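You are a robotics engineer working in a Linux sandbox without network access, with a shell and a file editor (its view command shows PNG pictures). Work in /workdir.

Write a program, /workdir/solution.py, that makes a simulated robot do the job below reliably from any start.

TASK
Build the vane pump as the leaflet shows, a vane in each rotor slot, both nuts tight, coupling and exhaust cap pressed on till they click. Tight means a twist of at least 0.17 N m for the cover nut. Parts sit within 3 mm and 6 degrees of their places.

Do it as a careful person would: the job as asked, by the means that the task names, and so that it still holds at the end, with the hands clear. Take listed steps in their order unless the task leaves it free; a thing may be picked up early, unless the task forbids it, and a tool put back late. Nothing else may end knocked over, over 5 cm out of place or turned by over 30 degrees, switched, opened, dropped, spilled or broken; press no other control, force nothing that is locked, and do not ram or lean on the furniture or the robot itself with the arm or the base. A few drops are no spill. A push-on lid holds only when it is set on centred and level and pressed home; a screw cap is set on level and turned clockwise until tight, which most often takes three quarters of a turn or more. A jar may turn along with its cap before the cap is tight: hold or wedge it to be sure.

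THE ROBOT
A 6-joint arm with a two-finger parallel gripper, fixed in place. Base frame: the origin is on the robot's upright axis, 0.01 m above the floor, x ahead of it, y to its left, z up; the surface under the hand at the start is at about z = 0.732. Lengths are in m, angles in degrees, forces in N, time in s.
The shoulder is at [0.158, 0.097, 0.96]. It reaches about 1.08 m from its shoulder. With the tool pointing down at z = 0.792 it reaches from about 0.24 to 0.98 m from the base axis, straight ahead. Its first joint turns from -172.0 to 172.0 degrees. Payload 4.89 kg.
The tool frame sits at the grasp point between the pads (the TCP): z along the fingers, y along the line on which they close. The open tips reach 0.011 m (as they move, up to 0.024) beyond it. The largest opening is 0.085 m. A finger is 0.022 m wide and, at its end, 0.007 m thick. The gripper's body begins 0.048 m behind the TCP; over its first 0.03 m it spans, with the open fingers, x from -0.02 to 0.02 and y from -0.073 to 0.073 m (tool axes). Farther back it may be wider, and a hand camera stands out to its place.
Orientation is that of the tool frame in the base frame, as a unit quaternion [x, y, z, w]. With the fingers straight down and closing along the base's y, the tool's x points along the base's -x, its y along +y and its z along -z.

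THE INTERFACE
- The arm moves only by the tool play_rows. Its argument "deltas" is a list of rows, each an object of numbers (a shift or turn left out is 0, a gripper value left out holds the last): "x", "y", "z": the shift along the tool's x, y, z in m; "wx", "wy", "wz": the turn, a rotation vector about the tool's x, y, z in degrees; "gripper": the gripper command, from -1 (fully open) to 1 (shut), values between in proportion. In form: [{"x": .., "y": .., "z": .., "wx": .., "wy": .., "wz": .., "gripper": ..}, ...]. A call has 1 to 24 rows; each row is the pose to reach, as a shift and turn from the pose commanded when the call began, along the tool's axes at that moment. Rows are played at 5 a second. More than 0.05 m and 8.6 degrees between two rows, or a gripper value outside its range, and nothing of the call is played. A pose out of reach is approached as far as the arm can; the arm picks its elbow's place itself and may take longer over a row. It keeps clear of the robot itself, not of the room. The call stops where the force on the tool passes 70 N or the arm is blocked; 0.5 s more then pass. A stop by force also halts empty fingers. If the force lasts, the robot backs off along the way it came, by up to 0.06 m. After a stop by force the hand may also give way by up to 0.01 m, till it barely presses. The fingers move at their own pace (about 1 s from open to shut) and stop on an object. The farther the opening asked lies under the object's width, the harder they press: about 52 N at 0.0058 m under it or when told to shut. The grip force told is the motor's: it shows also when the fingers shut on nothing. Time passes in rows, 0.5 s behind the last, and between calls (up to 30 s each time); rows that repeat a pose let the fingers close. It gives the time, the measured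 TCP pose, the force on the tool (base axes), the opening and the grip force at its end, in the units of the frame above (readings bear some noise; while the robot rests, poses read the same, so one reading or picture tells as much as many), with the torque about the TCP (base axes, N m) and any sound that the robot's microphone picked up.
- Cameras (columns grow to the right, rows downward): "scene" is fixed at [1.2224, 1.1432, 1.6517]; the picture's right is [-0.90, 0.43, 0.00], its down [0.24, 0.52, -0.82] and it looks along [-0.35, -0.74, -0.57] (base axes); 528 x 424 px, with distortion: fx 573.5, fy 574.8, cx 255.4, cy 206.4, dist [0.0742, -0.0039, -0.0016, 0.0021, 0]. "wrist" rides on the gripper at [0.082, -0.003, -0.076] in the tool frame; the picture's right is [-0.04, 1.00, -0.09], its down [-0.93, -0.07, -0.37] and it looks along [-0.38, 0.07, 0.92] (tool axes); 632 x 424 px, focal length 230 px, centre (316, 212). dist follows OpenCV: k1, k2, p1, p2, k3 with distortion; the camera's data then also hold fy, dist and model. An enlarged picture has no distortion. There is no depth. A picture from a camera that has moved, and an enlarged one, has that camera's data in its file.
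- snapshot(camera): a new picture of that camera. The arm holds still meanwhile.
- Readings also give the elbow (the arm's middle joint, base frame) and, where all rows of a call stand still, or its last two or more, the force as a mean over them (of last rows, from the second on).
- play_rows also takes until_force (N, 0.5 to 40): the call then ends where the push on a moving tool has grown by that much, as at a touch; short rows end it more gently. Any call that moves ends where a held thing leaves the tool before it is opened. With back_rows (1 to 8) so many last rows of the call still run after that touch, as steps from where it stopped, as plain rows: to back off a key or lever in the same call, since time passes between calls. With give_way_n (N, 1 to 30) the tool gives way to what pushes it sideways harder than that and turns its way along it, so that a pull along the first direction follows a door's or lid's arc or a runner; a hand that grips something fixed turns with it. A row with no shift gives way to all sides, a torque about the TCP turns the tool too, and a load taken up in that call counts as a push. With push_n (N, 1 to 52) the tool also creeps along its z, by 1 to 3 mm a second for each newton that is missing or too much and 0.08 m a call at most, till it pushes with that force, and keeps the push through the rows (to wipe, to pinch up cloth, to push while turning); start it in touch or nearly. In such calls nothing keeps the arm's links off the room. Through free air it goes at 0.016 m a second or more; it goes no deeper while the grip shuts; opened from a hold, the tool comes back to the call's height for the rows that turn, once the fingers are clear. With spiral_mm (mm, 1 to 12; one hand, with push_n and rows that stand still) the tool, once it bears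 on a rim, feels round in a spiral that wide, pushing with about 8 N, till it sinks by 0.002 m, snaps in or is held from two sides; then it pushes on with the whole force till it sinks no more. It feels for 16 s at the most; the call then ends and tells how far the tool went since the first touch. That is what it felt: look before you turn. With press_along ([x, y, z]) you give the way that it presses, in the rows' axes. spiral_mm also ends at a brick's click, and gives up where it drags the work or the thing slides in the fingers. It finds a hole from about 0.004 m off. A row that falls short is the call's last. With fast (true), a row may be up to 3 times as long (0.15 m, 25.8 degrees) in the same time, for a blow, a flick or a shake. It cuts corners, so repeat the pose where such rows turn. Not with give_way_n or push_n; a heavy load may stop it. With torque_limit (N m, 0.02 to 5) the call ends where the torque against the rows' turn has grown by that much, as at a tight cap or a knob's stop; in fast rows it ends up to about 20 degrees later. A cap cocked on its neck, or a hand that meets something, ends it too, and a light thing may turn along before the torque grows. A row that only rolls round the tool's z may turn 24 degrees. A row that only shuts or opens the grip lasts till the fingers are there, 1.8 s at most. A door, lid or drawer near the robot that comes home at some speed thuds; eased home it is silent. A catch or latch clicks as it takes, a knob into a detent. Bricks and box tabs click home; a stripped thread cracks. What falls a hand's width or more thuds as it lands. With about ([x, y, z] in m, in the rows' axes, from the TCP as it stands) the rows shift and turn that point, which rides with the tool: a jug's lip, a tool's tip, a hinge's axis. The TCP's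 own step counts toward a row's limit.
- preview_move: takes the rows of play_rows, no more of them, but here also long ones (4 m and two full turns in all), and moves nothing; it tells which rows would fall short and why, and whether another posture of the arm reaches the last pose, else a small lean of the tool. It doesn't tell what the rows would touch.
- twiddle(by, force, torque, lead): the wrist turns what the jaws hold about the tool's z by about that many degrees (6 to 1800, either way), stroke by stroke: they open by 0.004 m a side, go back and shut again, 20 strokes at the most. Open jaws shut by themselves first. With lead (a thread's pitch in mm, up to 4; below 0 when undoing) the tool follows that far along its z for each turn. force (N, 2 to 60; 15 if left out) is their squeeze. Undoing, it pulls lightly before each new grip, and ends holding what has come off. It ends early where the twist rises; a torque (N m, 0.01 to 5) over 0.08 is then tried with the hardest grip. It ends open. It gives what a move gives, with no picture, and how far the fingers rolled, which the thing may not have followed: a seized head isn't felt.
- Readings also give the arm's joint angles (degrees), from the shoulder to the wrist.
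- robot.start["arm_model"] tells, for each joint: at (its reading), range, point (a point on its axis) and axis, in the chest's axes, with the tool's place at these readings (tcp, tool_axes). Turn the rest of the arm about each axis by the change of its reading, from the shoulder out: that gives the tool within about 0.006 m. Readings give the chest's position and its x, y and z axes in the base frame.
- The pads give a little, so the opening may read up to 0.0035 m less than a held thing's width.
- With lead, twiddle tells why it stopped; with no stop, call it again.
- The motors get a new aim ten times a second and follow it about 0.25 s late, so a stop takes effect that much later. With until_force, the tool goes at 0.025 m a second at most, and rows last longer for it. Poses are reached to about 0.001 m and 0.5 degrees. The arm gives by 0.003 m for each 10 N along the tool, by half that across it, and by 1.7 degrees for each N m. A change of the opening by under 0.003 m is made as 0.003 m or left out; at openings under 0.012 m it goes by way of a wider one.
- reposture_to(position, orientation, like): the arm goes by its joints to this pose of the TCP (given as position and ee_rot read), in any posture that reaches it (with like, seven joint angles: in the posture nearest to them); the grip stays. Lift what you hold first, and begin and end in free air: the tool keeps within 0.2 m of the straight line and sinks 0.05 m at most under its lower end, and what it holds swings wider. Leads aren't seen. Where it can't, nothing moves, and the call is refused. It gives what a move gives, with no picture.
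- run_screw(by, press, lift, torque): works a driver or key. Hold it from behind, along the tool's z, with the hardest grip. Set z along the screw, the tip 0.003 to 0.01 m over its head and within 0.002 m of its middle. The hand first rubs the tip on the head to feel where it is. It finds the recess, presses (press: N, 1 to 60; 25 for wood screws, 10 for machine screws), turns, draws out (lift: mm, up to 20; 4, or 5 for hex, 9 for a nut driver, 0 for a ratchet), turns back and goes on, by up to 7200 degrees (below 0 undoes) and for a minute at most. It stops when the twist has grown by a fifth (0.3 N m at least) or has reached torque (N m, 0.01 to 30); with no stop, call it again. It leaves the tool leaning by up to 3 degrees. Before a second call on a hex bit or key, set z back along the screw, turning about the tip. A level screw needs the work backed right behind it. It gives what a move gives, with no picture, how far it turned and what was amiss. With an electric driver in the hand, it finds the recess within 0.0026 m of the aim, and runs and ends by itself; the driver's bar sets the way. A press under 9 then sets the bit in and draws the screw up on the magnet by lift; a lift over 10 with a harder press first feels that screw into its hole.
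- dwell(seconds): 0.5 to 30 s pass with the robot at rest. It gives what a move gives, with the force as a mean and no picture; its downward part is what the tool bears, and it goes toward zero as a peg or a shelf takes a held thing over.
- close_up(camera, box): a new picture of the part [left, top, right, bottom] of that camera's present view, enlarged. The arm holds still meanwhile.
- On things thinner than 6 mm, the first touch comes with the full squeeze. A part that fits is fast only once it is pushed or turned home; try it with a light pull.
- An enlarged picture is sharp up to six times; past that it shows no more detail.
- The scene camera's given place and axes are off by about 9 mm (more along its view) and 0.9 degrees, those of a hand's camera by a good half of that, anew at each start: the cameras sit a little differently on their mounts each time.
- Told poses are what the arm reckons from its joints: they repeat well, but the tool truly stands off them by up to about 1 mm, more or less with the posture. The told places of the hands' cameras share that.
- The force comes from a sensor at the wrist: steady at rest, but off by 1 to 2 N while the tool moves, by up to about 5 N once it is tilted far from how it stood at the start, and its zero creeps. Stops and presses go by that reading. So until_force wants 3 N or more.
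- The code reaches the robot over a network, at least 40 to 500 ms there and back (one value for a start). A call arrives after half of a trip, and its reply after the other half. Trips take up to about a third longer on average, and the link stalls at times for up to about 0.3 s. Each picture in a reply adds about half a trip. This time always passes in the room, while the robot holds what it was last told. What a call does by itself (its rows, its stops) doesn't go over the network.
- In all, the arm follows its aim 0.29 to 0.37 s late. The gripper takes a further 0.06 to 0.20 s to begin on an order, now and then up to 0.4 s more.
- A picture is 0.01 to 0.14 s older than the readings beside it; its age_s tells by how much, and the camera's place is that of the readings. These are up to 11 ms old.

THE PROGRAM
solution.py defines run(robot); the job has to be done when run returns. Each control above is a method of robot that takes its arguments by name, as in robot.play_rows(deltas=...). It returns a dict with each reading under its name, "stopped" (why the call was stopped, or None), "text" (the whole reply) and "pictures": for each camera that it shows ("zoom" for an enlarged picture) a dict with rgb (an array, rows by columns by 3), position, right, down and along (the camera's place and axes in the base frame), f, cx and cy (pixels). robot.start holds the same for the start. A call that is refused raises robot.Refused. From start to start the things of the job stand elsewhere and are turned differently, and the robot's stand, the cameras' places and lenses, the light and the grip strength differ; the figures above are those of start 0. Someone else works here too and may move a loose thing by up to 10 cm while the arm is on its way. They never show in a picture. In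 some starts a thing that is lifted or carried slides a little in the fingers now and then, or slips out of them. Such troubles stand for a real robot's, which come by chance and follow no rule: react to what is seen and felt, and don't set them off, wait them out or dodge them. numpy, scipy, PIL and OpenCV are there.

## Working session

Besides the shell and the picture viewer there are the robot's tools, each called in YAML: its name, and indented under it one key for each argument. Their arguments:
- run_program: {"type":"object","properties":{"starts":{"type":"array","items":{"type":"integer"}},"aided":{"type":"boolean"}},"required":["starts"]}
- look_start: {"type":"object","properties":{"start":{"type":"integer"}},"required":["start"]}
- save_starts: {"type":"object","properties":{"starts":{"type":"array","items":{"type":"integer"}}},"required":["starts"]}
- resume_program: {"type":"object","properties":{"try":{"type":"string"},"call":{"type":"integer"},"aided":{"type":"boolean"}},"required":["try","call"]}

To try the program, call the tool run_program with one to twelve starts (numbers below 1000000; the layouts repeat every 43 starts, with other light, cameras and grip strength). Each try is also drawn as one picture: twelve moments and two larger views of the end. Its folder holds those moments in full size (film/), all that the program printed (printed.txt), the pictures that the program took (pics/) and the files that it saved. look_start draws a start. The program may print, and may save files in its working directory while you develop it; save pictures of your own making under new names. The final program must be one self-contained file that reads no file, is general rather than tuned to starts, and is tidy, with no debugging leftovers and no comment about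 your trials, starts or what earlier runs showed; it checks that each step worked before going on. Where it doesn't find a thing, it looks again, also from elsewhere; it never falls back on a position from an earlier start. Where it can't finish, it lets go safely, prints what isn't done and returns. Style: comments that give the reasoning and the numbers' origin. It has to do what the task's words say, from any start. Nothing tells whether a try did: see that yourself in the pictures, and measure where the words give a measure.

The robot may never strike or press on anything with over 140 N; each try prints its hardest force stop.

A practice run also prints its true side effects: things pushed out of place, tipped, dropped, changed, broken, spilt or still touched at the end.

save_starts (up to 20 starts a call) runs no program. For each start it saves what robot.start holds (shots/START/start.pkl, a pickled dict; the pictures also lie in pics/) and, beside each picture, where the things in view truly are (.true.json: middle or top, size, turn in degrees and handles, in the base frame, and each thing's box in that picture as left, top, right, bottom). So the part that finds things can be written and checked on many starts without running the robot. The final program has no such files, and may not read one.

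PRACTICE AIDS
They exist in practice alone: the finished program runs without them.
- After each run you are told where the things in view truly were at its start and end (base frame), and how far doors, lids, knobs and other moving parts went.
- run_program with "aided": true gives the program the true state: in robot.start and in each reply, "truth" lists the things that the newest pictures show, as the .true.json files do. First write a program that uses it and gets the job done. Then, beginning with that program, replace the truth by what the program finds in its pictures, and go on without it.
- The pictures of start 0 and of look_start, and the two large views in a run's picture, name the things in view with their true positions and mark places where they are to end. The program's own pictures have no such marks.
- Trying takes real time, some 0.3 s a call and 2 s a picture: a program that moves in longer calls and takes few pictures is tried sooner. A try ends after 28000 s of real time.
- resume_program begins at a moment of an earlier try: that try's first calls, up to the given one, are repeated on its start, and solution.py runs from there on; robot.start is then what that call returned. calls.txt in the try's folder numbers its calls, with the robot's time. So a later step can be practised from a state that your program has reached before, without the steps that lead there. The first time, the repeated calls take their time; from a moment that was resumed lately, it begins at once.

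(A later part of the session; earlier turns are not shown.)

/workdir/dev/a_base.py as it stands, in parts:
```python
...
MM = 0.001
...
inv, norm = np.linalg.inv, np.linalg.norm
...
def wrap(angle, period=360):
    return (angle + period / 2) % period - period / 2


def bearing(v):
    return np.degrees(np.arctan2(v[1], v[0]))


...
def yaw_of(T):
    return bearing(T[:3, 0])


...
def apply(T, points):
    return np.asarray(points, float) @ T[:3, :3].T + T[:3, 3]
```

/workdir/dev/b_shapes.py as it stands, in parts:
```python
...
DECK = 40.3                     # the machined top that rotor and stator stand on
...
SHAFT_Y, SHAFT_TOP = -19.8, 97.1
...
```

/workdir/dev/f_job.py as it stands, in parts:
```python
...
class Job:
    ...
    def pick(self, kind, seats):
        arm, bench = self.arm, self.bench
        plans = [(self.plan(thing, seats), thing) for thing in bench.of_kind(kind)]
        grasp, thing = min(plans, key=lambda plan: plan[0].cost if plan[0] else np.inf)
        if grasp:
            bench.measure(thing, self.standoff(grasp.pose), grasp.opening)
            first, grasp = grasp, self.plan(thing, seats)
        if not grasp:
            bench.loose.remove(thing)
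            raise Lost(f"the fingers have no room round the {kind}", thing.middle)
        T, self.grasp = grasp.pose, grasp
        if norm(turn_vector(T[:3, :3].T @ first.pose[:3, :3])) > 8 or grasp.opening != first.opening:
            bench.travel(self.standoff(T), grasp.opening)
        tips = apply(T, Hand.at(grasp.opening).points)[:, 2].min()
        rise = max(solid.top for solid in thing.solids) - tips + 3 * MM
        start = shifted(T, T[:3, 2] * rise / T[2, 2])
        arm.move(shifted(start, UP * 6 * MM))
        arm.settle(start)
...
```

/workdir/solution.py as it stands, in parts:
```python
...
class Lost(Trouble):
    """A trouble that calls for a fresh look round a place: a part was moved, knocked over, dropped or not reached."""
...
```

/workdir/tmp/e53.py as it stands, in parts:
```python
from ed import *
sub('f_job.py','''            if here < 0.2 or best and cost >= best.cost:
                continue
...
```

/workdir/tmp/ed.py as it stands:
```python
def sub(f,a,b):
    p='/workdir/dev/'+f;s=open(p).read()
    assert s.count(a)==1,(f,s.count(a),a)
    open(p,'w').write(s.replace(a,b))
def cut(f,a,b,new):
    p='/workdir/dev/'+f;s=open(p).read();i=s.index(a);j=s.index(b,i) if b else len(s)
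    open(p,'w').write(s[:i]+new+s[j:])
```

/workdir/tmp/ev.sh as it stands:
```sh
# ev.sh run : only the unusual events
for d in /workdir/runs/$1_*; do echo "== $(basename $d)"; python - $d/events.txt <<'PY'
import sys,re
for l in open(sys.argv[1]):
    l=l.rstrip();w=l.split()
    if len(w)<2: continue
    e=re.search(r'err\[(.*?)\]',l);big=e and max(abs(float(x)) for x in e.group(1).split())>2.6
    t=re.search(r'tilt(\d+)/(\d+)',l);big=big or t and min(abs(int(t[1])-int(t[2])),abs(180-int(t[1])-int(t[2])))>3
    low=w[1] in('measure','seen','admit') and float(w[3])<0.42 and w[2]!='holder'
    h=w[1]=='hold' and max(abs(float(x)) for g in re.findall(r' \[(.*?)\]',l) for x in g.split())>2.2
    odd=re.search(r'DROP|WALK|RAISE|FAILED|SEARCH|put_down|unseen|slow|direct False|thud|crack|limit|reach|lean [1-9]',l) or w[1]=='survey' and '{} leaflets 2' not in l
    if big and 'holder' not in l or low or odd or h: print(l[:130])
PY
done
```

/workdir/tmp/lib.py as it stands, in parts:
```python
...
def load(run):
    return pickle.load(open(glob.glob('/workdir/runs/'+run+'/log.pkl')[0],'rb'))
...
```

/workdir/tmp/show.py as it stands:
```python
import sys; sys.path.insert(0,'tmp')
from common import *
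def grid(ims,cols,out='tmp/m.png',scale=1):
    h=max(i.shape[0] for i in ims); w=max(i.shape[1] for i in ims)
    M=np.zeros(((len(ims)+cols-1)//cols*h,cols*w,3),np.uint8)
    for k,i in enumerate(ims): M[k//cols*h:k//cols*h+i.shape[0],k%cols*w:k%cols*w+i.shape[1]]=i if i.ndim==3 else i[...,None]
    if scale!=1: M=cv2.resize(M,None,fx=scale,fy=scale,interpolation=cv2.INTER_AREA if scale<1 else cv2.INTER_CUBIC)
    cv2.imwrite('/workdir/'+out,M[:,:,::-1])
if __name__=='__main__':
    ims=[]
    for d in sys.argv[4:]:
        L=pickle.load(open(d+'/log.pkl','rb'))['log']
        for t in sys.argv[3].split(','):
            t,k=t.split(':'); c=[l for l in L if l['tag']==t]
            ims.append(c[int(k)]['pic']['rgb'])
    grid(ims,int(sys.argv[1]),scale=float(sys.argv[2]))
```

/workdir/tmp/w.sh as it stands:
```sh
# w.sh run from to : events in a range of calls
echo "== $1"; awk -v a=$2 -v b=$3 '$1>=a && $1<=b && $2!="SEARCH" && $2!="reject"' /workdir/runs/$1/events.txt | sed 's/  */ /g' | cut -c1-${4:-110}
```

```bash
cd /workdir; sh tmp/ev.sh 043 | awk '/^==/{n=0} n++<34'; grep -n strainer runs/043_start23/events.txt | head -20
```

```text
== 043_start12
140 measure vane 0.15 [-1.  -0.5 -0. ] err[0.5 0.5 0.7] yaw2 tilt0/0
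223 picked cover cost 9.89 lean 42 direct False w 24.10 H [10.8  3.2 24.3]
231 put_down [400. -80.   3.]
234 SEARCH cover True
== 043_start18
34   admit stator 0.67 [-183.  -86.   41.] err[304.8 311.5  27.7] yaw-43 tilt86/0
47   admit vane 0.94 [-212.   32.   14.] err[ 4.1 -2.1 -7.7] yaw-3 tilt0/0
162 picked vane cost 2.50 lean 10 direct True w 4.00 H [-3.3  0.  25.2]
186 picked vane cost 4.03 lean 20 direct True w 4.00 H [ 1.5 -0.  27.5]
216 picked cover cost 4.32 lean 20 direct True w 24.80 H [12.5 -0.8 24. ]
320   hold [ 1.  -0.3 -0.4] [ 0.3 -0.9 -3.9] err[-0.3 -0.   0.6] yaw-0 tilt1/0
== 043_start20
34   admit stator 0.47 [-239.    4.   30.] err[ 31.8 444.   15.2] yaw65 tilt95/0
214 picked cover cost 4.53 lean 20 direct True w 24.90 H [ 5.7  0.8 26.5]
322   hold [ 0.3 -0.5 11.3] [-0.2 -0.2  0.8] err[ 0.3 -0.7  0.4] yaw-0 tilt0/0
== 043_start23
71   hold [-0.4 -0.3  5. ] [-0.1  0.3  0.1] err[ 0.8 -1.  -1.9] yaw0 tilt1/0
89 picked stator cost 4.20 lean 20 direct True w 55.90 H [-7.9  0.  18.7]
91    ! travel ['heard: thud', 'stopped in row 5: the held thing left the tool; the commanded pose is now the measured one']
91 RAISE travel the stator slipped out of the fingers
94 SEARCH stator True
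103 picked stator cost 6.87 lean 35 direct False w 55.90 H [ 0.  0. 18.]
109 put_down [  20. -160.    3.]
112 SEARCH stator True
245 picked cover cost 7.70 lean 28 direct False w 55.90 H [ 6.5 -0.  15.4]
251 put_down [  20. -160.    3.]
254 SEARCH cover True
263 RAISE pick the cover slipped out of the fingers
266 SEARCH cover True
387   hold [ 0.3 -0.1 -2.3] [ 0.  -0.8 -2.7] err[ 0.4 -0.3 -0.7] yaw-0 tilt1/0
470 SEARCH strainer True
470 RAISE pick the fingers have no room round the strainer
497 SEARCH strainer True
497 RAISE pick the fingers have no room round the strainer
523 SEARCH strainer True
523 RAISE pick the fingers have no room round the strainer
549 SEARCH strainer True
549 RAISE pick the fingers have no room round the strainer
552 SEARCH strainer True
552 RAISE pick the fingers have no room round the strainer
578 SEARCH strainer True
578 RAISE pick the fingers have no room round the strainer
587 SEARCH strainer True
587 RAISE pick the fingers have no room round the strainer
590 SEARCH strainer True
590 RAISE pick the fingers have no room round the strainer
593 SEARCH strainer True
593 RAISE pick the fingers have no room round the strainer
596 SEARCH strainer True
== 043_start37
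48   admit vane 0.51 [266.  -8.  22.] err[-1.1 -3.   0.4] yaw28 tilt12/0
127   hold [0. 0. 0.] [0. 0. 0.] err[-0.4  0.2  3.1] yaw0 tilt0/1
147 RAISE pick the vane slipped out of the fingers
152 SEARCH vane True
162 picked vane cost 4.25 lean 0 direct False w 11.60 H [ 0.1  0.  23.3]
168 put_down [ 320. -120.    3.]
172   admit vane 0.57 [273.  23.   7.] err[-6.6  3.   6.2] yaw-1 tilt66/90
173 SEARCH vane True
206    ! travel ['heard: thud', 'stopped in row 7: the held thing left the tool; the commanded pose is now the measured one']
206 RAISE travel the vane slipped out of the fingers
211 SEARCH vane True
222 picked vane cost 12.22 lean 28 direct False w 11.60 H [ 1.3 -0.  28.2]
228 put_down [ 320. -120.    3.]
232   admit vane 0.48 [273.  23.   7.] err[-6.5  2.9  6.2] yaw-0 tilt66/90
233 SEARCH vane True
267 picked vane cost 13.11 lean 42 direct False w 11.60 H [ 7.5 -0.  25.9]
269   hold [-2.2  0.1  3.6] [-0.6  0.9 -1.1] err[-0.4  0.7 -1.8] yaw3 tilt178/178
273 put_down [480.  60.   3.]
276 SEARCH vane True
315 RAISE measure the cover is not where it was seen
318 SEARCH cover True
328 picked cover cost 3.67 lean 20 direct True w 56.40 H [ 6.2  0.  13.2]
332   hold [ 0.6 -0.4  3.1] [ 0.9 -2.   2.1] err[-0.3  0.4  1.5] yaw-0 tilt2/2
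== 043_start5
214 picked cover cost 3.87 lean 20 direct True w 55.00 H [ 6.8 -0.  14.4]
232 RAISE measure the nut is not where it was seen
235 SEARCH nut True
4:35   admit strainer 0.91 [-188.  -16.   11.] err[-0.6 -0.7 -1. ] yaw0 tilt0/0
119:470   admit strainer 0.63 [-500. -103.   10.] err[-0.3 -0.6 -0.7] yaw0 tilt75/74
120:470 SEARCH strainer True
121:470 RAISE pick the fingers have no room round the strainer
122:497   admit strainer 0.59 [-499. -103.   10.] err[-0.4 -1.  -0.7] yaw-0 tilt75/74
123:497 SEARCH strainer True
124:497 RAISE pick the fingers have no room round the strainer
125:523   admit strainer 0.64 [-499. -103.   10.] err[-0.4 -0.8 -0.7] yaw0 tilt75/74
126:523 SEARCH strainer True
127:523 RAISE pick the fingers have no room round the strainer
128:549   admit strainer 0.62 [-499. -103.   10.] err[-0.1 -1.1 -0.7] yaw-0 tilt75/74
129:549 SEARCH strainer True
130:549 RAISE pick the fingers have no room round the strainer
131:552   admit strainer 0.53 [-499. -103.   10.] err[-0.9 -1.2 -0.8] yaw0 tilt72/74
132:552 SEARCH strainer True
133:552 RAISE pick the fingers have no room round the strainer
134:578   admit strainer 0.61 [-499. -103.   10.] err[-0.4 -1.2 -0.7] yaw0 tilt75/74
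135:578 SEARCH strainer True
136:578 RAISE pick the fingers have no room round the strainer
137:587   admit strainer 0.48 [-499. -103.   10.] err[-0.5 -1.2 -0.8] yaw0 tilt72/74
```

```bash
cd /workdir && cat tmp/t_tr.py; python tmp/t_tr.py 043_start23 78 120 "inlet strainer" | head -50; python tmp/t_tr.py 043_start23 78 100 "iron stator" | head -30;  sh tmp/w.sh 043_start23 75 115
```

```text
from lib import *
# t_tr.py run a b name : trace of a true thing in the tool frame
D=load(sys.argv[1]);L=D['log']
for i in range(int(sys.argv[2]),int(sys.argv[3])+1):
    l=L[i-1];r=l['reply'];T,w=pose_at(D,i)
    ts=[t for t in r.get('truth') or [] if sys.argv[4] in t['name']];t=ts and min(ts,key=lambda t:norm(t['centre']-T[:3,3]))
    print(i,l['call'][:5],l['tag'],r.get('time'),(apply(inv(D['B']),T[:3,3])/MM).round(1),w,r.get('grip_force'),r.get('contact_force'),t and ((apply(inv(T),t['centre'])/MM).round(),t['tilt']),(r.get('stopped') or '')[:50])
78 play_ travel 110.3 [  7.7  61.6 167. ] 0.0456 0.0 [0.4, 0.1, -0.5] (array([ 78., 197., 155.]), 0) 
79 close seen_on None [  7.7  61.6 167. ] 0.0456 None None (array([ 78., 197., 155.]), 0) 
80 play_ travel 113.4 [-89.1  94.8 112.9] 0.0635 0.0 [1.1, 0.2, 0.1] (array([ 66., 146.,  83.]), 0) 
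81 close measure None [-89.1  94.8 112.9] 0.0635 None None (array([ 66., 146.,  83.]), 0) 
82 play_ travel 115.4 [-120.2   37.2   73.3] 0.0635 0.1 [0.9, 0.0, 0.6] (array([25., 87., 56.]), 0) 
83 close measure None [-120.2   37.2   73.3] 0.0635 None None (array([25., 87., 56.]), 0) 
84 play_ pick 117.8 [-124.9   44.2   57.8] 0.0635 0.0 [0.9, 0.4, 0.8] (array([27., 88., 39.]), 0) 
85 play_ pick 119.4 [-125.1   44.3   54.7] 0.0635 0.1 [0.4, -0.3, 0.6] (array([26., 88., 36.]), 0) 
86 play_ pick 120.8 [-124.6   44.8   53.2] 0.0635 0.1 [1.1, 0.6, 0.8] (array([26., 88., 35.]), 0) 
87 play_ pick 123.5 [-129.2   51.6   28.6] 0.0635 0.0 [0.1, 0.2, 0.1] (array([25., 88.,  9.]), 0) 
88 play_ pick 125.8 [-129.2   51.4   28.7] 0.0559 45.8 [-0.9, -0.7, 0.8] (array([25., 88.,  9.]), 0) 
89 play_ pick 127.8 [-124.6   48.6   72.9] 0.0559 46.1 [1.3, 0.4, -3.9] (array([36., 90., 52.]), 0) 
90 play_ travel 129.7 [-121.3   45.4  150.1] 0.0559 46.1 [0.5, 0.3, -4.8] (array([ 58.,  91., 126.]), 0) 
91 play_ travel 131.7 [-71.   21.4 149.5] 0.0 20.5 [0.7, 0.4, -0.6] (array([-284.,  300.,  221.]), 72) stopped in row 5: the held thing left the tool; th
92 play_ travel 136.0 [  6.   15.5 265.2] 0.0 33.7 [0.8, -0.4, -0.9] (array([355., 379., 255.]), 74) 
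93 close scan None [  6.   15.5 265.2] 0.0 None None (array([355., 379., 255.]), 74) 
94 close examine None [  6.   15.5 265.2] 0.0 None None (array([355., 379., 255.]), 74) 
95 play_ travel 141.6 [-204.3   24.5  113.1] 0.0627 0.1 [0.7, -0.4, 1.1] (array([-72., 281., 175.]), 74) 
96 close measure None [-204.3   24.5  113.1] 0.0627 None None (array([-72., 281., 175.]), 74) 
97 play_ travel 143.7 [-212.5  -52.6   73.6] 0.0627 0.1 [1.4, 0.0, 0.5] (array([-127.,  214.,  165.]), 74) 
98 close measure None [-212.5  -52.6   73.6] 0.0627 None None (array([-127.,  214.,  165.]), 74) 
99 play_ pick 146.0 [-223.6  -44.5   58.4] 0.0627 0.1 [0.3, 0.5, 0.9] (array([-128.,  210.,  148.]), 74) 
100 play_ pick 147.4 [-223.3  -44.    54.9] 0.0627 0.1 [0.8, 0.3, 0.9] (array([-129.,  211.,  144.]), 74) 
101 play_ pick 150.2 [-236.8  -34.5   28.5] 0.0627 0.1 [0.6, 0.2, 0.5] (array([-133.,  210.,  114.]), 74) 
102 play_ pick 152.4 [-236.8  -34.5   28.5] 0.0559 46.4 [1.6, 0.1, 0.5] (array([-133.,  209.,  115.]), 74) 
103 play_ pick 154.4 [-236.8  -34.4   73. ] 0.0559 46.0 [1.0, 0.2, -4.5] (array([-108.,  209.,  151.]), 74) 
104 play_ travel 157.5 [  28.1 -166.5   71.6] 0.0559 46.5 [1.8, 0.1, -3.6] (array([-348.,  256.,  317.]), 74) 
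105 close measure_hold None [  28.1 -166.5   71.6] 0.0559 None None (array([-348.,  256.,  317.]), 74) 
106 play_ put_down 159.3 [  30.6 -167.5   64.4] 0.0559 46.5 [1.3, 0.1, -3.2] (array([-352.,  256.,  315.]), 74) 
107 play_ put_down 162.3 [  30.1 -168.1   29.2] 0.0559 46.2 [0.4, 0.1, -1.5] (array([-372.,  256.,  287.]), 74) stopped in row 12: the force on the tool changed b
108 play_ put_down 163.8 [  30.  -168.1   29.2] 0.0635 0.1 [1.3, 0.5, 0.7] (array([-372.,  256.,  286.]), 74) 
109 play_ put_down 165.9 [  56.  -187.    73.8] 0.0635 0.2 [1.3, 0.7, 0.1] (array([-373.,  256.,  341.]), 74) 
110 play_ travel 169.6 [  23.2 -111.6  265.7] 0.0635 0.1 [0.9, -0.2, -0.2] (array([ -7., 524., 253.]), 74) 
111 close scan None [  23.2 -111.6  265.7] 0.0635 None None (array([ -7., 524., 253.]), 74) 
112 close examine None [  23.2 -111.6  265.7] 0.0635 None None (array([ -7., 524., 253.]), 74) 
113 play_ travel 173.9 [ -32.5 -101.2  112.3] 0.0635 0.0 [0.5, -0.3, 0.7] (array([-373.,  282.,  101.]), 74) 
114 close measure None [ -32.5 -101.2  112.3] 0.0635 None None (array([-373.,  282.,  101.]), 74) 
115 play_ travel 176.0 [  20.5 -160.9   72.4] 0.0635 0.0 [1.3, -0.2, 0.3] (array([-451.,  267.,   61.]), 74) 
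116 close measure None [  20.5 -160.9   72.4] 0.0635 None None (array([-451.,  267.,   61.]), 74) 
117 play_ pick 178.4 [  21.1 -161.    54.6] 0.0635 0.0 [0.6, -0.3, -0.3] (array([-452.,  267.,   44.]), 74) 
118 play_ pick 179.8 [  20.9 -161.3   52.1] 0.0635 0.0 [0.9, -1.0, 0.6] (array([-452.,  267.,   41.]), 74) 
119 play_ pick 181.2 [  21.2 -161.3   51.1] 0.0635 0.0 [0.2, -0.5, 0.7] (array([-452.,  267.,   40.]), 74) 
120 play_ pick 182.6 [  20.5 -160.7   49.4] 0.0635 0.0 [0.9, -0.6, 0.1] (array([-451.,  267.,   38.]), 74) 
78 play_ travel 110.3 [  7.7  61.6 167. ] 0.0456 0.0 [0.4, 0.1, -0.5] (array([ -1., 145., 152.]), 0) 
79 close seen_on None [  7.7  61.6 167. ] 0.0456 None None (array([ -1., 145., 152.]), 0) 
80 play_ travel 113.4 [-89.1  94.8 112.9] 0.0635 0.0 [1.1, 0.2, 0.1] (array([32., 59., 93.]), 0) 
81 close measure None [-89.1  94.8 112.9] 0.0635 None None (array([32., 59., 93.]), 0) 
82 play_ travel 115.4 [-120.2   37.2   73.3] 0.0635 0.1 [0.9, 0.0, 0.6] (array([-10.,  -0.,  65.]), 0) 
83 close measure None [-120.2   37.2   73.3] 0.0635 None None (array([-10.,  -0.,  65.]), 0) 
84 play_ pick 117.8 [-124.9   44.2   57.8] 0.0635 0.0 [0.9, 0.4, 0.8] (array([-7., -0., 48.]), 0) 
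85 play_ pick 119.4 [-125.1   44.3   54.7] 0.0635 0.1 [0.4, -0.3, 0.6] (array([-8., -0., 45.]), 0) 
86 play_ pick 120.8 [-124.6   44.8   53.2] 0.0635 0.1 [1.1, 0.6, 0.8] (array([-8.,  1., 44.]), 0) 
87 play_ pick 123.5 [-129.2   51.6   28.6] 0.0635 0.0 [0.1, 0.2, 0.1] (array([-9.,  1., 18.]), 0) 
88 play_ pick 125.8 [-129.2   51.4   28.7] 0.0559 45.8 [-0.9, -0.7, 0.8] (array([-9.,  1., 18.]), 0) 
89 play_ pick 127.8 [-124.6   48.6   72.9] 0.0559 46.1 [1.3, 0.4, -3.9] (array([-9.,  0., 18.]), 0) 
90 play_ travel 129.7 [-121.3   45.4  150.1] 0.0559 46.1 [0.5, 0.3, -4.8] (array([-9.,  1., 18.]), 0) 
91 play_ travel 131.7 [-71.   21.4 149.5] 0.0 20.5 [0.7, 0.4, -0.6] (array([-95., 121., 165.]), 0) stopped in row 5: the held thing left the tool; th
92 play_ travel 136.0 [  6.   15.5 265.2] 0.0 33.7 [0.8, -0.4, -0.9] (array([163., 197., 251.]), 0) 
93 close scan None [  6.   15.5 265.2] 0.0 None None (array([163., 197., 251.]), 0) 
94 close examine None [  6.   15.5 265.2] 0.0 None None (array([163., 197., 251.]), 0) 
95 play_ travel 141.6 [-204.3   24.5  113.1] 0.0627 0.1 [0.7, -0.4, 1.1] (array([55., 67., 81.]), 0) 
96 close measure None [-204.3   24.5  113.1] 0.0627 None None (array([55., 67., 81.]), 0) 
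97 play_ travel 143.7 [-212.5  -52.6   73.6] 0.0627 0.1 [1.4, 0.0, 0.5] (array([-0.,  1., 72.]), 0) 
98 close measure None [-212.5  -52.6   73.6] 0.0627 None None (array([-0.,  1., 72.]), 0) 
99 play_ pick 146.0 [-223.6  -44.5   58.4] 0.0627 0.1 [0.3, 0.5, 0.9] (array([ 2., -0., 52.]), 0) 
100 play_ pick 147.4 [-223.3  -44.    54.9] 0.0627 0.1 [0.8, 0.3, 0.9] (array([ 0.,  1., 49.]), 0) 
== 043_start23
75 lower [ 0.5 0. -0.6] -2.00 1.50 sight 0.88 [0. 0.]
79 seen rotor 0.83 [-0.1 0.2] err[ 0.2 -0.8 -0.9] yaw0 tilt0/0
83 measure stator 0.96 [ 0.2 0.3 -0. ] err[-0.7 -0.5 -1.2] yaw1 tilt0/0
89 picked stator cost 4.20 lean 20 direct True w 55.90 H [-7.9 0. 18.7]
91 ! travel ['heard: thud', 'stopped in row 5: the held thing left the tool; the commanded pose is now the mea
91 RAISE travel the stator slipped out of the fingers
94 admit stator 0.96 [-246. -27. 14.] err[ 0.5 -0.4 -1.2] yaw0 tilt0/0
98 measure stator 0.84 [-1.4 -0.1 -0. ] err[-0.9 -0.5 -1.2] yaw1 tilt0/0
103 picked stator cost 6.87 lean 35 direct False w 55.90 H [ 0. 0. 18.]
105 hold [-1.4 -0.3 2.1] [0.4 0.2 0.8] err[ 1.5 0.2 -1.1] yaw-0 tilt0/0
109 put_down [ 20. -160. 3.]
112 admit stator 0.99 [ 21. -161. 14.] err[ 0.1 -0.4 -1.2] yaw-1 tilt0/0
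```

```bash
cd /workdir && cat tmp/lib.py | head -60; cat > tmp/t_fin.py <<'EOF'
from lib import *
import glob
# last truth of every part in the pump frame
for run in sys.argv[1:]:
  for d in sorted(glob.glob(f'/workdir/runs/{run}_*')):
    D=load(d.split('/')[-1]);L=D['log'];B=D['B'];s=D['s'];last={}
    for l in L:
        ts=l['reply'].get('truth') or []
        for n in {t['name'] for t in ts}:
            x=[t for t in ts if t['name']==n]
            if n!='pump vane' or len(x)==4: last[n]=x
    o=[]
    for n,per,off in(('slotted rotor',90,45),('iron stator',180,0),('pump cover',360,0)):
        t=last[n][0];o.append(f"{n.split()[1]} {(apply(inv(B),t['centre'])/MM/s).round(1)} y{wrap(t['yaw']-yaw_of(B)-off,per):.0f} t{t['tilt']}")
    vs=[]
    for t in last['pump vane']:
        p=apply(inv(B),t['centre'])/MM/s-[0,SHAFT_Y,DECK+13.5]
        vs.append(f"r{norm(p[:2]):.1f} a{wrap(bearing(p)-45,90):.0f} z{p[2]:.1f} y{wrap(t['yaw']-yaw_of(B)-45,90):.0f} t{t['tilt']}")
    print(d.split('/')[-1],' | '.join(o));print('     ',' | '.join(vs))
EOF
cd tmp && python t_fin.py 040 043
```

```text
import os,sys,glob,pickle,time; sys.path[:0]=['/workdir/tmp']
exec(''.join(open(f).read() for f in sorted(glob.glob(os.environ.get('DEV','/workdir/dev')+'/[a-f]_*.py'))))
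from show import grid
def draw(view,items,im=None,r=1):
    im=np.clip(view.image,0,255).astype(np.uint8).copy() if im is None else im
    for P,c in items:
        for p in view.project(P):
            if r: cv2.circle(im,tuple(np.clip(np.round(p),-9999,9999).astype(int).tolist()),r,c,-1)
            elif 0<=p[0]<im.shape[1]-1 and 0<=p[1]<im.shape[0]-1: im[int(round(p[1])),int(round(p[0]))]=c
    return im
def truths(D):
    th={(t['name'],tuple(t['centre'])):t for l in D['log'] for t in l['truth']}
    names={'slotted rotor':'rotor','iron stator':'stator','pump cover':'cover','pump vane':'vane','inlet strainer':'strainer','cover nut':'nut','drive coupling':'coupling','exhaust cap':'cap','vane holder':'holder','leaflet':'leaflet'}
    return [dict(t,kind=names[t['name']]) for t in th.values() if t['name'] in names]
np.set_printoptions(suppress=True,precision=2,linewidth=200)
def load(run):
    return pickle.load(open(glob.glob('/workdir/runs/'+run+'/log.pkl')[0],'rb'))
def view_of(D,n):
    p=list(D['log'][n-1]['reply']['pictures'].values())[0]
    return View.of(dict(p,rgb=cv2.imdecode(p['rgb'],1)),D['E'])
def pose_at(D,n):
    r=[l['reply'] for l in D['log'][:n] if 'position' in l['reply']][-1]
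    return pose(r["position"], Rotation.from_quat(r["ee_rot"]).as_matrix()),r['grip_width']
def fake_job(D,n=None):
    j=Job.__new__(Job);a=j.arm=Arm.__new__(Arm);b=j.bench=Bench(a)
    a.pose,a.opening=pose_at(D,n or len(D['log']));a.aim=a.pose;a.held=None;a.mount=D['mount'];a.mount_error=D['E'];a.sounds=[]
    a.lens=View(np.eye(4),230,[315.5,211.5],[632,424])
    b.scale=D['s'];b.shapes=part_shapes(b.scale);b.base=Thing('base',pump_shape(b.scale),D['B']);b.table=D['B'][2,3];b.front=yaw_of(D['B'])-90
    b.leaflets=[Solid(c) for c in D['leaflets']];b.loose=[Thing(k,b.shapes[k],T) for k,T in D['loose']];b.fitted=[Thing(k,b.shapes[k],T) for k,T in D['fitted']]
    return j
def view_of(D,n,pal=True):
    p=list(D['log'][n-1]['reply']['pictures'].values())[0];T,w=pose_at(D,n)
    if pal and 'P' not in D: D['P']=Palette([view_of(D,i,False) for i,l in enumerate(D['log'],1) if l['call']=='close_up' and l['tag']=='find_pump'][1:],D['B'])
    return View.of(dict(p,rgb=cv2.imdecode(p['rgb'],1)),D['E'],[s.at(T) for s in Hand.at(w).solids],D.get('P'))
040_start37 rotor [ -1.1 -20.6  53.3] y-1 t0 | stator [ -0.8 -23.4  53.3] y-0 t0 | cover [ -0.8 -23.4  75.1] y-0 t0
      r13.6 a2 z-0.5 y-0 t0 | r15.2 a2 z-0.5 y1 t0 | r14.2 a-0 z-0.5 y1 t0 | r13.8 a-5 z-0.5 y-1 t0
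040_start44 rotor [  0.1 -19.1  53.4] y-0 t0 | stator [  0.4 -23.   54.4] y-0 t0 | cover [  0.4 -23.   75.9] y-0 t0
      r14.9 a-1 z-0.4 y-1 t0 | r12.8 a3 z-0.4 y1 t0 | r14.0 a-0 z-0.4 y-0 t0 | r14.5 a-0 z-0.4 y-0 t0
040_start48 rotor [  0.5 -19.3  53.9] y-0 t0 | stator [ -0.4 -22.9  54.9] y-0 t0 | cover [  0.4 -22.2  76.2] y-0 t0
      r13.5 a-2 z0.1 y1 t0 | r14.2 a-5 z0.1 y-0 t0 | r13.2 a1 z0.1 y-0 t0 | r14.9 a2 z0.1 y1 t0
040_start50 rotor [ -0.9 -19.9  53.8] y0 t0 | stator [ -0.2 -23.6  53.8] y0 t0 | cover [ -0.2 -23.6  75.4] y0 t0
      r15.0 a2 z0.0 y0 t0 | r13.7 a2 z0.0 y1 t0 | r12.9 a-4 z0.0 y0 t0 | r14.1 a-3 z0.0 y-1 t0
040_start60 rotor [ -0.  -19.8  53.4] y0 t0 | stator [ -0.7 -23.3  53.4] y0 t0 | cover [  0.  -22.6  75.3] y0 t0
      r14.9 a0 z-0.4 y0 t0 | r14.0 a0 z-0.4 y0 t0 | r15.0 a0 z-0.4 y1 t0 | r14.9 a0 z-0.4 y0 t0
040_start62 rotor [  0.5 -19.9  53.9] y-0 t0 | stator [  0.7 -22.8  54.9] y-0 t0 | cover [  0.7 -22.8  76.4] y-0 t0
      r14.2 a3 z0.1 y-0 t0 | r14.7 a-1 z0.1 y-0 t0 | r14.0 a-0 z0.1 y-1 t180 | r13.8 a1 z0.1 y-2 t0
043_start12 rotor [  0.4 -20.3  53.8] y-1 t0 | stator [ -0.3 -24.   53.8] y0 t0 | cover [ -0.3 -24.   75.6] y0 t0
      r14.0 a2 z-0.0 y-1 t0 | r14.1 a1 z-0.0 y-1 t0 | r14.5 a-1 z-0.0 y1 t0 | r13.6 a4 z-0.0 y1 t0
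043_start18 rotor [  0.2 -20.2  54.1] y-0 t0 | stator [ -0.3 -23.7  54.1] y-0 t0 | cover [ -0.3 -23.7  76.5] y-0 t0
      r14.8 a-0 z0.3 y-0 t0 | r13.1 a1 z0.3 y1 t0 | r13.5 a-0 z0.3 y-0 t0 | r13.2 a-2 z0.3 y-0 t0
043_start20 rotor [ -0.3 -20.2  54.1] y1 t0 | stator [ -0.4 -23.1  55.1] y-0 t0 | cover [ -1.4 -23.1  76.5] y1 t0
      r13.2 a-1 z0.3 y1 t0 | r12.6 a1 z0.3 y1 t0 | r14.4 a2 z0.3 y1 t0 | r15.0 a1 z0.3 y-0 t0
043_start23 rotor [ -0.6 -20.6  54.8] y1 t0 | stator [ -0.7 -23.4  54.8] y-0 t0 | cover [ -0.7 -23.4  76.7] y-0 t0
      r13.1 a4 z1.0 y1 t0 | r14.0 a2 z1.0 y1 t0 | r13.8 a5 z1.0 y1 t0 | r13.2 a-3 z1.0 y1 t0
043_start37 rotor [ -0.4 -19.9  53.6] y-0 t0 | stator [ -0.8 -23.4  53.6] y1 t0 | cover [ -0.8 -23.4  75.5] y-0 t0
      r14.2 a-0 z-0.2 y-0 t0 | r13.6 a2 z-0.2 y1 t180 | r15.1 a2 z-0.2 y1 t180 | r13.7 a-1 z-0.2 y3 t0
043_start5 rotor [ -0.3 -20.5  53.6] y1 t0 | stator [ -0.4 -23.4  54.6] y-0 t0 | cover [  0.4 -22.7  75.9] y1 t0
      r13.9 a-1 z-0.2 y1 t0 | r12.8 a1 z-0.2 y1 t0 | r13.5 a1 z-0.2 y1 t0 | r13.5 a-1 z-0.2 y1 t0
```

```bash
cd /workdir/tmp && cat > e54.py <<'EOF'
from ed import *
sub('f_job.py','raise Lost(f"the fingers have no room round the {kind}", thing.middle)','raise Lost(f"the {kind} is out of reach, or the fingers have no room round it", thing.middle)')
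EOF
python e54.py; cd /workdir; cp -r dev tmp/dev_bak43; cat dev/[a-f]_*.py > solution.py; python -c "import solution"; awk 'length>120' solution.py; python -m pyflakes solution.py 2>&1 | head; grep -n -i -E "trial|earlier|debug|start [0-9]|todo" solution.py; wc solution.py; tail -5 solution.py | cat -A | tail -4
```

```text
python3.13: No module named pyflakes
 1873 12713 98807 solution.py
        job.stand_clear()$
    except (Trouble, robot.Refused) as trouble:$
        print(f"The hand may not be clear: {trouble}.")$
    print("Not fitted: " + ", ".join(to_do) + "." if to_do else "The pump is built.")$
```

run_program:
  starts: [40,41,42,1000,1002,1004,1006,1008,1010,1014]

```text
start 40: the program ran to its end; ended at 969 s after 415 calls; force stops 0; side effects: none; picture: runs/044_start40/film.png
truly, at the start (base frame, m): slotted rotor middle [0.513, 0.085, 0.756], turned 98.0 degrees; iron stator middle [0.806, 0.235, 0.756], turned 112.0 degrees; pump cover middle [0.845, 0.486, 0.751], turned 161.0 degrees; pump vane middle [0.563, -0.022, 0.764], turned 77.0 degrees; pump vane middle [0.558, -0.056, 0.764], turned 86.0 degrees; pump vane middle [0.542, -0.079, 0.764], turned 82.0 degrees; pump vane middle [0.543, -0.102, 0.764], turned 86.0 degrees; inlet strainer middle [0.623, 0.023, 0.754], turned 162.0 degrees; cover nut middle [0.532, 0.22, 0.752], turned 173.0 degrees; cover nut middle [0.753, 0.042, 0.752], turned -109.0 degrees; drive coupling middle [0.441, 0.095, 0.754], turned 141.0 degrees; exhaust cap middle [0.66, 0.065, 0.753], turned 0.0 degrees; leaflet middle [0.732, -0.206, 0.877], turned 45.0 degrees; vane holder middle [0.544, -0.061, 0.751], turned -98.0 degrees
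truly, at the end (base frame, m): iron stator middle [0.7, 0.163, 0.798], turned 46.0 degrees; pump cover middle [0.7, 0.162, 0.821], turned -134.0 degrees; inlet strainer middle [0.769, 0.142, 0.805], turned -137.0 degrees; cover nut middle [0.671, 0.134, 0.831], turned 11.0 degrees; cover nut middle [0.729, 0.192, 0.831], turned 143.0 degrees; drive coupling middle [0.703, 0.16, 0.842], turned 153.0 degrees; exhaust cap middle [0.722, 0.094, 0.806], turned -32.0 degrees
The vanes stand out by 0.6, 0.1, 0.1, 0.2 mm.
A nut is tight, at 0.32 N m.
A nut is tight, at 0.32 N m.
The coupling clicked home.
The cap clicked home.
The pump is built.

start 41: the program ran to its end; ended at 1040 s after 447 calls; force stops 0; side effects: none; picture: runs/044_start41/film.png
truly, at the start (base frame, m): slotted rotor middle [0.536, 0.128, 0.762], turned -25.0 degrees; iron stator middle [0.565, -0.079, 0.762], turned -133.0 degrees; pump cover middle [0.839, 0.447, 0.756], turned 89.0 degrees; pump vane middle [0.806, 0.186, 0.769], turned -151.0 degrees; pump vane middle [0.817, 0.217, 0.769], turned -130.0 degrees; pump vane middle [0.855, 0.235, 0.769], turned -142.0 degrees; pump vane middle [0.903, 0.265, 0.769], turned 41.0 degrees; inlet strainer middle [0.422, -0.105, 0.759], turned -82.0 degrees; cover nut middle [0.407, 0.071, 0.758], turned 32.0 degrees; cover nut middle [0.664, -0.017, 0.758], turned 178.0 degrees; drive coupling middle [0.609, 0.016, 0.76], turned 74.0 degrees; exhaust cap middle [0.598, 0.159, 0.758], turned 71.0 degrees; leaflet middle [0.734, -0.198, 0.887], turned 48.0 degrees
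truly, at the end (base frame, m): iron stator middle [0.687, 0.167, 0.802], turned -133.0 degrees; pump cover middle [0.687, 0.167, 0.823], turned -132.0 degrees; inlet strainer middle [0.755, 0.15, 0.809], turned -107.0 degrees; cover nut middle [0.714, 0.197, 0.833], turned -135.0 degrees; cover nut middle [0.661, 0.139, 0.833], turned 15.0 degrees; drive coupling middle [0.69, 0.165, 0.844], turned 91.0 degrees; exhaust cap middle [0.711, 0.103, 0.81], turned 105.0 degrees; vane holder middle [0.851, 0.228, 0.756], turned 33.0 degrees
The vanes stand out by 1.0, 0.8, 0.3, 0.3 mm.
the cover slipped out of the fingers; looking again
A nut is tight, at 0.34 N m.
A nut is tight, at 0.39 N m.
The coupling clicked home.
The cap clicked home.
The pump is built.

start 42: the program ran to its end; ended at 1225 s after 521 calls; force stops 0; side effects: none; picture: runs/044_start42/film.png
truly, at the start (base frame, m): slotted rotor middle [0.498, -0.433, 0.748], turned -6.0 degrees; iron stator middle [0.635, -0.653, 0.748], turned 36.0 degrees; pump cover middle [0.603, -0.111, 0.742], turned -108.0 degrees; pump vane middle [0.753, -0.127, 0.755], turned -110.0 degrees; pump vane middle [0.745, -0.168, 0.755], turned 111.0 degrees; pump vane middle [0.774, -0.195, 0.755], turned 101.0 degrees; pump vane middle [0.764, -0.229, 0.755], turned 97.0 degrees; inlet strainer middle [0.802, -0.514, 0.745], turned 1.0 degrees; cover nut middle [0.595, -0.391, 0.744], turned 124.0 degrees; cover nut middle [0.459, -0.759, 0.744], turned 61.0 degrees; drive coupling middle [0.537, -0.591, 0.746], turned -119.0 degrees; exhaust cap middle [0.778, -0.762, 0.744], turned 73.0 degrees; vane holder middle [0.757, -0.162, 0.742], turned -82.0 degrees
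truly, at the end (base frame, m): iron stator middle [0.67, -0.484, 0.789], turned 84.0 degrees; pump cover middle [0.67, -0.484, 0.811], turned -96.0 degrees; inlet strainer middle [0.735, -0.457, 0.796], turned -20.0 degrees; cover nut middle [0.666, -0.523, 0.821], turned 53.0 degrees; cover nut middle [0.674, -0.444, 0.821], turned 22.0 degrees; drive coupling middle [0.673, -0.484, 0.832], turned -108.0 degrees; exhaust cap middle [0.728, -0.523, 0.797], turned 82.0 degrees
the rotor is not where it was seen; looking again
the vane slipped out of the fingers; looking again
the vane slipped out of the fingers; looking again
The vanes stand out by 0.0, 1.1, -0.1, 0.1 mm.
A nut is tight, at 0.39 N m.
A nut is tight, at 0.30 N m.
The coupling clicked home.
The cap clicked home.
The pump is built.

start 1000: the program ran to its end; ended at 1005 s after 480 calls; force stops 0; side effects: none; picture: runs/044_start1000/film.png
truly, at the start (base frame, m): slotted rotor middle [0.566, -0.341, 0.764], turned -24.0 degrees; iron stator middle [0.688, -0.24, 0.764], turned 134.0 degrees; pump cover middle [0.713, 0.261, 0.758], turned -146.0 degrees; pump vane middle [0.874, 0.207, 0.771], turned 58.0 degrees; pump vane middle [0.851, 0.183, 0.771], turned -121.0 degrees; pump vane middle [0.824, 0.162, 0.771], turned -149.0 degrees; pump vane middle [0.795, 0.124, 0.771], turned 52.0 degrees; inlet strainer middle [0.715, 0.092, 0.761], turned 97.0 degrees; cover nut middle [0.567, -0.114, 0.76], turned -38.0 degrees; cover nut middle [0.603, -0.018, 0.76], turned 71.0 degrees; drive coupling middle [0.647, -0.433, 0.762], turned 93.0 degrees; exhaust cap middle [0.584, -0.222, 0.76], turned 26.0 degrees; vane holder middle [0.827, 0.165, 0.758], turned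 -128.0 degrees
truly, at the end (base frame, m): iron stator middle [0.758, -0.063, 0.804], turned 84.0 degrees; pump cover middle [0.759, -0.064, 0.826], turned -97.0 degrees; inlet strainer middle [0.823, -0.037, 0.811], turned 60.0 degrees; cover nut middle [0.763, -0.024, 0.836], turned -35.0 degrees; cover nut middle [0.754, -0.103, 0.836], turned 65.0 degrees; drive coupling middle [0.762, -0.064, 0.847], turned 117.0 degrees; exhaust cap middle [0.816, -0.103, 0.812], turned 48.0 degrees; vane holder middle [0.827, 0.165, 0.758], turned -128.0 degrees
the vane slipped out of the fingers; looking again
the vane slipped out of the fingers; looking again
the arm fell short of a pose; looking again
The vanes stand out by 0.9, 0.3, 0.5, 0.1 mm.
A nut is tight, at 0.33 N m.
the nut is not where it was seen; looking again
A nut is tight, at 0.35 N m.
The coupling clicked home.
The cap clicked home.
The pump is built.

start 1002: the program ran to its end; ended at 1110 s after 502 calls; force stops 0; side effects: none; picture: runs/044_start1002/film.png
truly, at the start (base frame, m): slotted rotor middle [0.868, 0.161, 0.751], turned 28.0 degrees; iron stator middle [0.629, -0.206, 0.752], turned 65.0 degrees; pump cover middle [0.981, 0.138, 0.746], turned 68.0 degrees; pump vane middle [0.621, 0.08, 0.759], turned -132.0 degrees; pump vane middle [0.626, 0.098, 0.759], turned -134.0 degrees; pump vane middle [0.665, 0.116, 0.759], turned -118.0 degrees; pump vane middle [0.697, 0.168, 0.759], turned -135.0 degrees; inlet strainer middle [0.573, -0.05, 0.749], turned -150.0 degrees; cover nut middle [0.507, -0.105, 0.747], turned 155.0 degrees; cover nut middle [0.549, -0.243, 0.747], turned 141.0 degrees; drive coupling middle [0.395, -0.128, 0.749], turned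 16.0 degrees; exhaust cap middle [0.866, 0.249, 0.748], turned 125.0 degrees; vane holder middle [0.656, 0.12, 0.746], turned 48.0 degrees
truly, at the end (base frame, m): iron stator middle [0.722, -0.002, 0.793], turned -142.0 degrees; pump cover middle [0.722, -0.002, 0.816], turned -142.0 degrees; inlet strainer middle [0.787, -0.031, 0.8], turned 160.0 degrees; cover nut middle [0.754, 0.023, 0.826], turned -88.0 degrees; cover nut middle [0.69, -0.027, 0.826], turned -100.0 degrees; drive coupling middle [0.724, -0.005, 0.837], turned 54.0 degrees; exhaust cap middle [0.734, -0.072, 0.801], turned 33.0 degrees; vane holder middle [0.656, 0.12, 0.746], turned 48.0 degrees
The vanes stand out by 1.6, 0.3, 1.1, 0.4 mm.
A nut is tight, at 0.44 N m.
A nut is tight, at 0.38 N m.
The coupling clicked home.
the cap slipped out of the fingers; looking again
The cap clicked home.
The pump is built.

start 1004: the program ran to its end; ended at 894 s after 437 calls; force stops 0; side effects: none; picture: runs/044_start1004/film.png
truly, at the start (base frame, m): slotted rotor middle [0.912, 0.055, 0.749], turned -1.0 degrees; iron stator middle [0.798, 0.308, 0.749], turned -164.0 degrees; pump cover middle [1.024, 0.336, 0.743], turned 97.0 degrees; pump vane middle [0.714, -0.063, 0.756], turned 49.0 degrees; pump vane middle [0.715, -0.089, 0.756], turned 32.0 degrees; pump vane middle [0.687, -0.103, 0.756], turned 42.0 degrees; pump vane middle [0.64, -0.137, 0.756], turned 52.0 degrees; inlet strainer middle [0.756, 0.217, 0.746], turned -124.0 degrees; cover nut middle [0.756, 0.012, 0.745], turned 173.0 degrees; cover nut middle [0.686, 0.175, 0.745], turned 26.0 degrees; drive coupling middle [0.524, -0.018, 0.747], turned 150.0 degrees; exhaust cap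 middle [0.75, 0.051, 0.745], turned 131.0 degrees; vane holder middle [0.689, -0.1, 0.743], turned -132.0 degrees
truly, at the end (base frame, m): iron stator middle [0.817, 0.157, 0.789], turned -133.0 degrees; pump cover middle [0.817, 0.157, 0.811], turned -133.0 degrees; inlet strainer middle [0.884, 0.139, 0.796], turned -107.0 degrees; cover nut middle [0.844, 0.186, 0.821], turned -141.0 degrees; cover nut middle [0.79, 0.129, 0.821], turned 43.0 degrees; drive coupling middle [0.819, 0.155, 0.832], turned 168.0 degrees; exhaust cap middle [0.839, 0.092, 0.797], turned 115.0 degrees
The vanes stand out by 1.0, 0.6, 0.0, 0.1 mm.
A nut is tight, at 0.32 N m.
A nut is tight, at 0.32 N m.
The coupling clicked home.
The cap clicked home.
The pump is built.

start 1006: the program ran to its end; ended at 935 s after 423 calls; force stops 0; side effects: none; picture: runs/044_start1006/film.png
truly, at the start (base frame, m): slotted rotor middle [0.83, -0.082, 0.753], turned -8.0 degrees; iron stator middle [0.955, 0.24, 0.753], turned 72.0 degrees; pump cover middle [0.893, 0.123, 0.748], turned -131.0 degrees; pump vane middle [0.614, -0.09, 0.761], turned 66.0 degrees; pump vane middle [0.609, -0.126, 0.761], turned 42.0 degrees; pump vane middle [0.586, -0.15, 0.761], turned 42.0 degrees; pump vane middle [0.564, -0.165, 0.761], turned 51.0 degrees; inlet strainer middle [0.529, -0.2, 0.751], turned -123.0 degrees; cover nut middle [0.564, -0.082, 0.749], turned -139.0 degrees; cover nut middle [0.574, 0.033, 0.749], turned 34.0 degrees; drive coupling middle [0.444, -0.108, 0.751], turned 122.0 degrees; exhaust cap middle [0.755, 0.16, 0.75], turned 61.0 degrees; vane holder middle [0.597, -0.125, 0.748], turned -129.0 degrees; leaflet middle [0.786,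 -0.351, 0.871], turned 45.0 degrees
truly, at the end (base frame, m): iron stator middle [0.759, 0.017, 0.794], turned 45.0 degrees; pump cover middle [0.759, 0.017, 0.816], turned -135.0 degrees; inlet strainer middle [0.826, -0.003, 0.801], turned -78.0 degrees; cover nut middle [0.787, 0.045, 0.826], turned 85.0 degrees; cover nut middle [0.731, -0.011, 0.826], turned -146.0 degrees; drive coupling middle [0.761, 0.015, 0.837], turned 138.0 degrees; exhaust cap middle [0.779, -0.05, 0.802], turned 44.0 degrees; vane holder middle [0.597, -0.125, 0.748], turned -129.0 degrees
The vanes stand out by 0.6, 0.2, -0.0, 0.5 mm.
A nut is tight, at 0.38 N m.
A nut is tight, at 0.35 N m.
The coupling clicked home.
the cap is not where it was seen; looking again
The cap clicked home.
The pump is built.

start 1008: the program ran to its end; ended at 957 s after 419 calls; force stops 1, the hardest at 70 N; side effects: none; picture: runs/044_start1008/film.png
truly, at the start (base frame, m): slotted rotor middle [0.751, 0.236, 0.76], turned -122.0 degrees; iron stator middle [0.876, 0.383, 0.76], turned -74.0 degrees; pump cover middle [0.94, 0.253, 0.755], turned -43.0 degrees; pump vane middle [0.617, -0.075, 0.767], turned -124.0 degrees; pump vane middle [0.601, -0.083, 0.767], turned 58.0 degrees; pump vane middle [0.594, -0.107, 0.767], turned 61.0 degrees; pump vane middle [0.551, -0.145, 0.767], turned 48.0 degrees; inlet strainer middle [0.85, 0.001, 0.758], turned 96.0 degrees; cover nut middle [0.8, -0.068, 0.756], turned -8.0 degrees; cover nut middle [0.657, 0.094, 0.756], turned -86.0 degrees; drive coupling middle [0.537, 0.062, 0.758], turned -111.0 degrees; exhaust cap middle [0.786, 0.297, 0.757], turned 132.0 degrees; vane holder middle [0.592, -0.097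, 0.755], turned -123.0 degrees
truly, at the end (base frame, m): iron stator middle [0.792, 0.129, 0.8], turned -140.0 degrees; pump cover middle [0.792, 0.129, 0.821], turned -140.0 degrees; inlet strainer middle [0.855, 0.104, 0.806], turned 122.0 degrees; cover nut middle [0.821, 0.154, 0.831], turned -148.0 degrees; cover nut middle [0.762, 0.104, 0.831], turned 83.0 degrees; drive coupling middle [0.794, 0.127, 0.841], turned -103.0 degrees; exhaust cap middle [0.806, 0.063, 0.807], turned 112.0 degrees
The vanes stand out by 0.7, 0.1, 0.1, 0.2 mm.
A nut is tight, at 0.32 N m.
A nut is tight, at 0.35 N m.
The coupling clicked home.
The cap clicked home.
The pump is built.

start 1010: the program ran to its end; ended at 1244 s after 510 calls; force stops 0; side effects: none; picture: runs/044_start1010/film.png
truly, at the start (base frame, m): slotted rotor middle [0.642, -0.198, 0.759], turned -118.0 degrees; iron stator middle [0.742, 0.164, 0.76], turned -40.0 degrees; pump cover middle [0.956, 0.22, 0.754], turned 123.0 degrees; pump vane middle [0.843, -0.117, 0.767], turned 43.0 degrees; pump vane middle [0.812, -0.137, 0.767], turned 45.0 degrees; pump vane middle [0.801, -0.17, 0.767], turned 48.0 degrees; pump vane middle [0.783, -0.179, 0.767], turned 50.0 degrees; inlet strainer middle [0.672, -0.053, 0.757], turned 85.0 degrees; cover nut middle [0.728, 0.028, 0.756], turned -67.0 degrees; cover nut middle [0.648, -0.122, 0.756], turned 53.0 degrees; drive coupling middle [0.563, -0.214, 0.758], turned -108.0 degrees; exhaust cap middle [0.675, 0.096, 0.756], turned -128.0 degrees
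truly, at the end (base frame, m): iron stator middle [0.853, 0.075, 0.8], turned 46.0 degrees; pump cover middle [0.853, 0.075, 0.822], turned -134.0 degrees; inlet strainer middle [0.92, 0.055, 0.807], turned 57.0 degrees; cover nut middle [0.825, 0.047, 0.832], turned 176.0 degrees; cover nut middle [0.881, 0.103, 0.832], turned -47.0 degrees; drive coupling middle [0.855, 0.073, 0.843], turned -69.0 degrees; exhaust cap middle [0.874, 0.008, 0.809], turned -141.0 degrees
the vane slipped out of the fingers; looking again
The vanes stand out by 1.3, 0.9, 0.1, 0.1 mm.
A nut is tight, at 0.32 N m.
the nut is not where it was seen; looking again
A nut is tight, at 0.32 N m.
the coupling is not where it was seen; looking again
The coupling clicked home.
The cap clicked home.
The pump is built.

start 1014: the program ran to its end; ended at 1165 s after 422 calls; force stops 0; side effects: none; picture: runs/044_start1014/film.png
truly, at the start (base frame, m): slotted rotor middle [0.443, -0.015, 0.761], turned 74.0 degrees; iron stator middle [0.868, 0.288, 0.761], turned 2.0 degrees; pump cover middle [1.002, 0.482, 0.756], turned 29.0 degrees; pump vane middle [0.581, 0.004, 0.768], turned 53.0 degrees; pump vane middle [0.569, -0.02, 0.768], turned 53.0 degrees; pump vane middle [0.541, -0.036, 0.768], turned 48.0 degrees; pump vane middle [0.524, -0.09, 0.768], turned 61.0 degrees; inlet strainer middle [0.689, 0.227, 0.758], turned 48.0 degrees; cover nut middle [0.676, 0.002, 0.757], turned -168.0 degrees; cover nut middle [0.606, -0.171, 0.757], turned 37.0 degrees; drive coupling middle [0.767, -0.009, 0.759], turned 87.0 degrees; exhaust cap middle [0.443, 0.032, 0.757], turned 7.0 degrees; vane holder middle [0.551, -0.037, 0.756], turned -127.0 degrees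; leaflet middle [0.794, -0.218, 0.872], turned 49.0 degrees
truly, at the end (base frame, m): iron stator middle [0.739, 0.146, 0.8], turned 49.0 degrees; pump cover middle [0.739, 0.146, 0.822], turned -131.0 degrees; inlet strainer middle [0.805, 0.131, 0.807], turned 68.0 degrees; cover nut middle [0.713, 0.117, 0.832], turned 122.0 degrees; cover nut middle [0.764, 0.175, 0.832], turned -20.0 degrees; drive coupling middle [0.741, 0.144, 0.842], turned 109.0 degrees; exhaust cap middle [0.763, 0.082, 0.808], turned 11.0 degrees; vane holder middle [0.551, -0.037, 0.756], turned -127.0 degrees
The vanes stand out by 0.5, 1.0, 0.9, 0.5 mm.
A nut is tight, at 0.35 N m.
A nut is tight, at 0.36 N m.
The coupling clicked home.
The cap clicked home.
The pump is built.
```

```bash
cd /workdir; cp solution.py tmp/solution_044.py; ls runs/044_start1008 runs/044_start1008/film; ls runs/044_start1008/pics | head -5; ls runs/044_start1008/pics | wc -l; head -5 runs/044_start1008/calls.txt | cut -c1-250; grep -n -i -E "70|limit|snap|click|crack|thud" runs/044_start1008/calls.txt | cut -c1-260 | head -20
```

```text
runs/044_start1008:
calls.txt
film
film.png
pics
printed.txt
solution.py

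runs/044_start1008/film:
00_0s.png
01_27s.png
02_63s.png
03_91s.png
04_134s.png
05_170s.png
06_240s.png
07_300s.png
08_418s.png
09_620s.png
10_897s.png
11_957s.png
000_scene.json
000_scene.png
000_wrist.json
000_wrist.png
003_wrist.json
198
1 1.6 s play_rows
2 3.4 s play_rows
3 3.6 s snapshot
4 7.1 s play_rows
5 7.3 s close_up
3:3 3.6 s snapshot
31:31 49.2 s snapshot
40:40 57.5 s snapshot
51:51 68.6 s snapshot
54:54 70.8 s close_up
70:70 98.7 s close_up
110:110 170.3 s play_rows
168:168 270.9 s play_rows
170:170 274.6 s play_rows
230:230 370.3 s play_rows
231:231 370.5 s close_up
269:269 570.9 s play_rows
270:270 573.0 s play_rows
305:305 770.5 s play_rows
369:369 870.8 s play_rows
370:370 872.7 s play_rows
```

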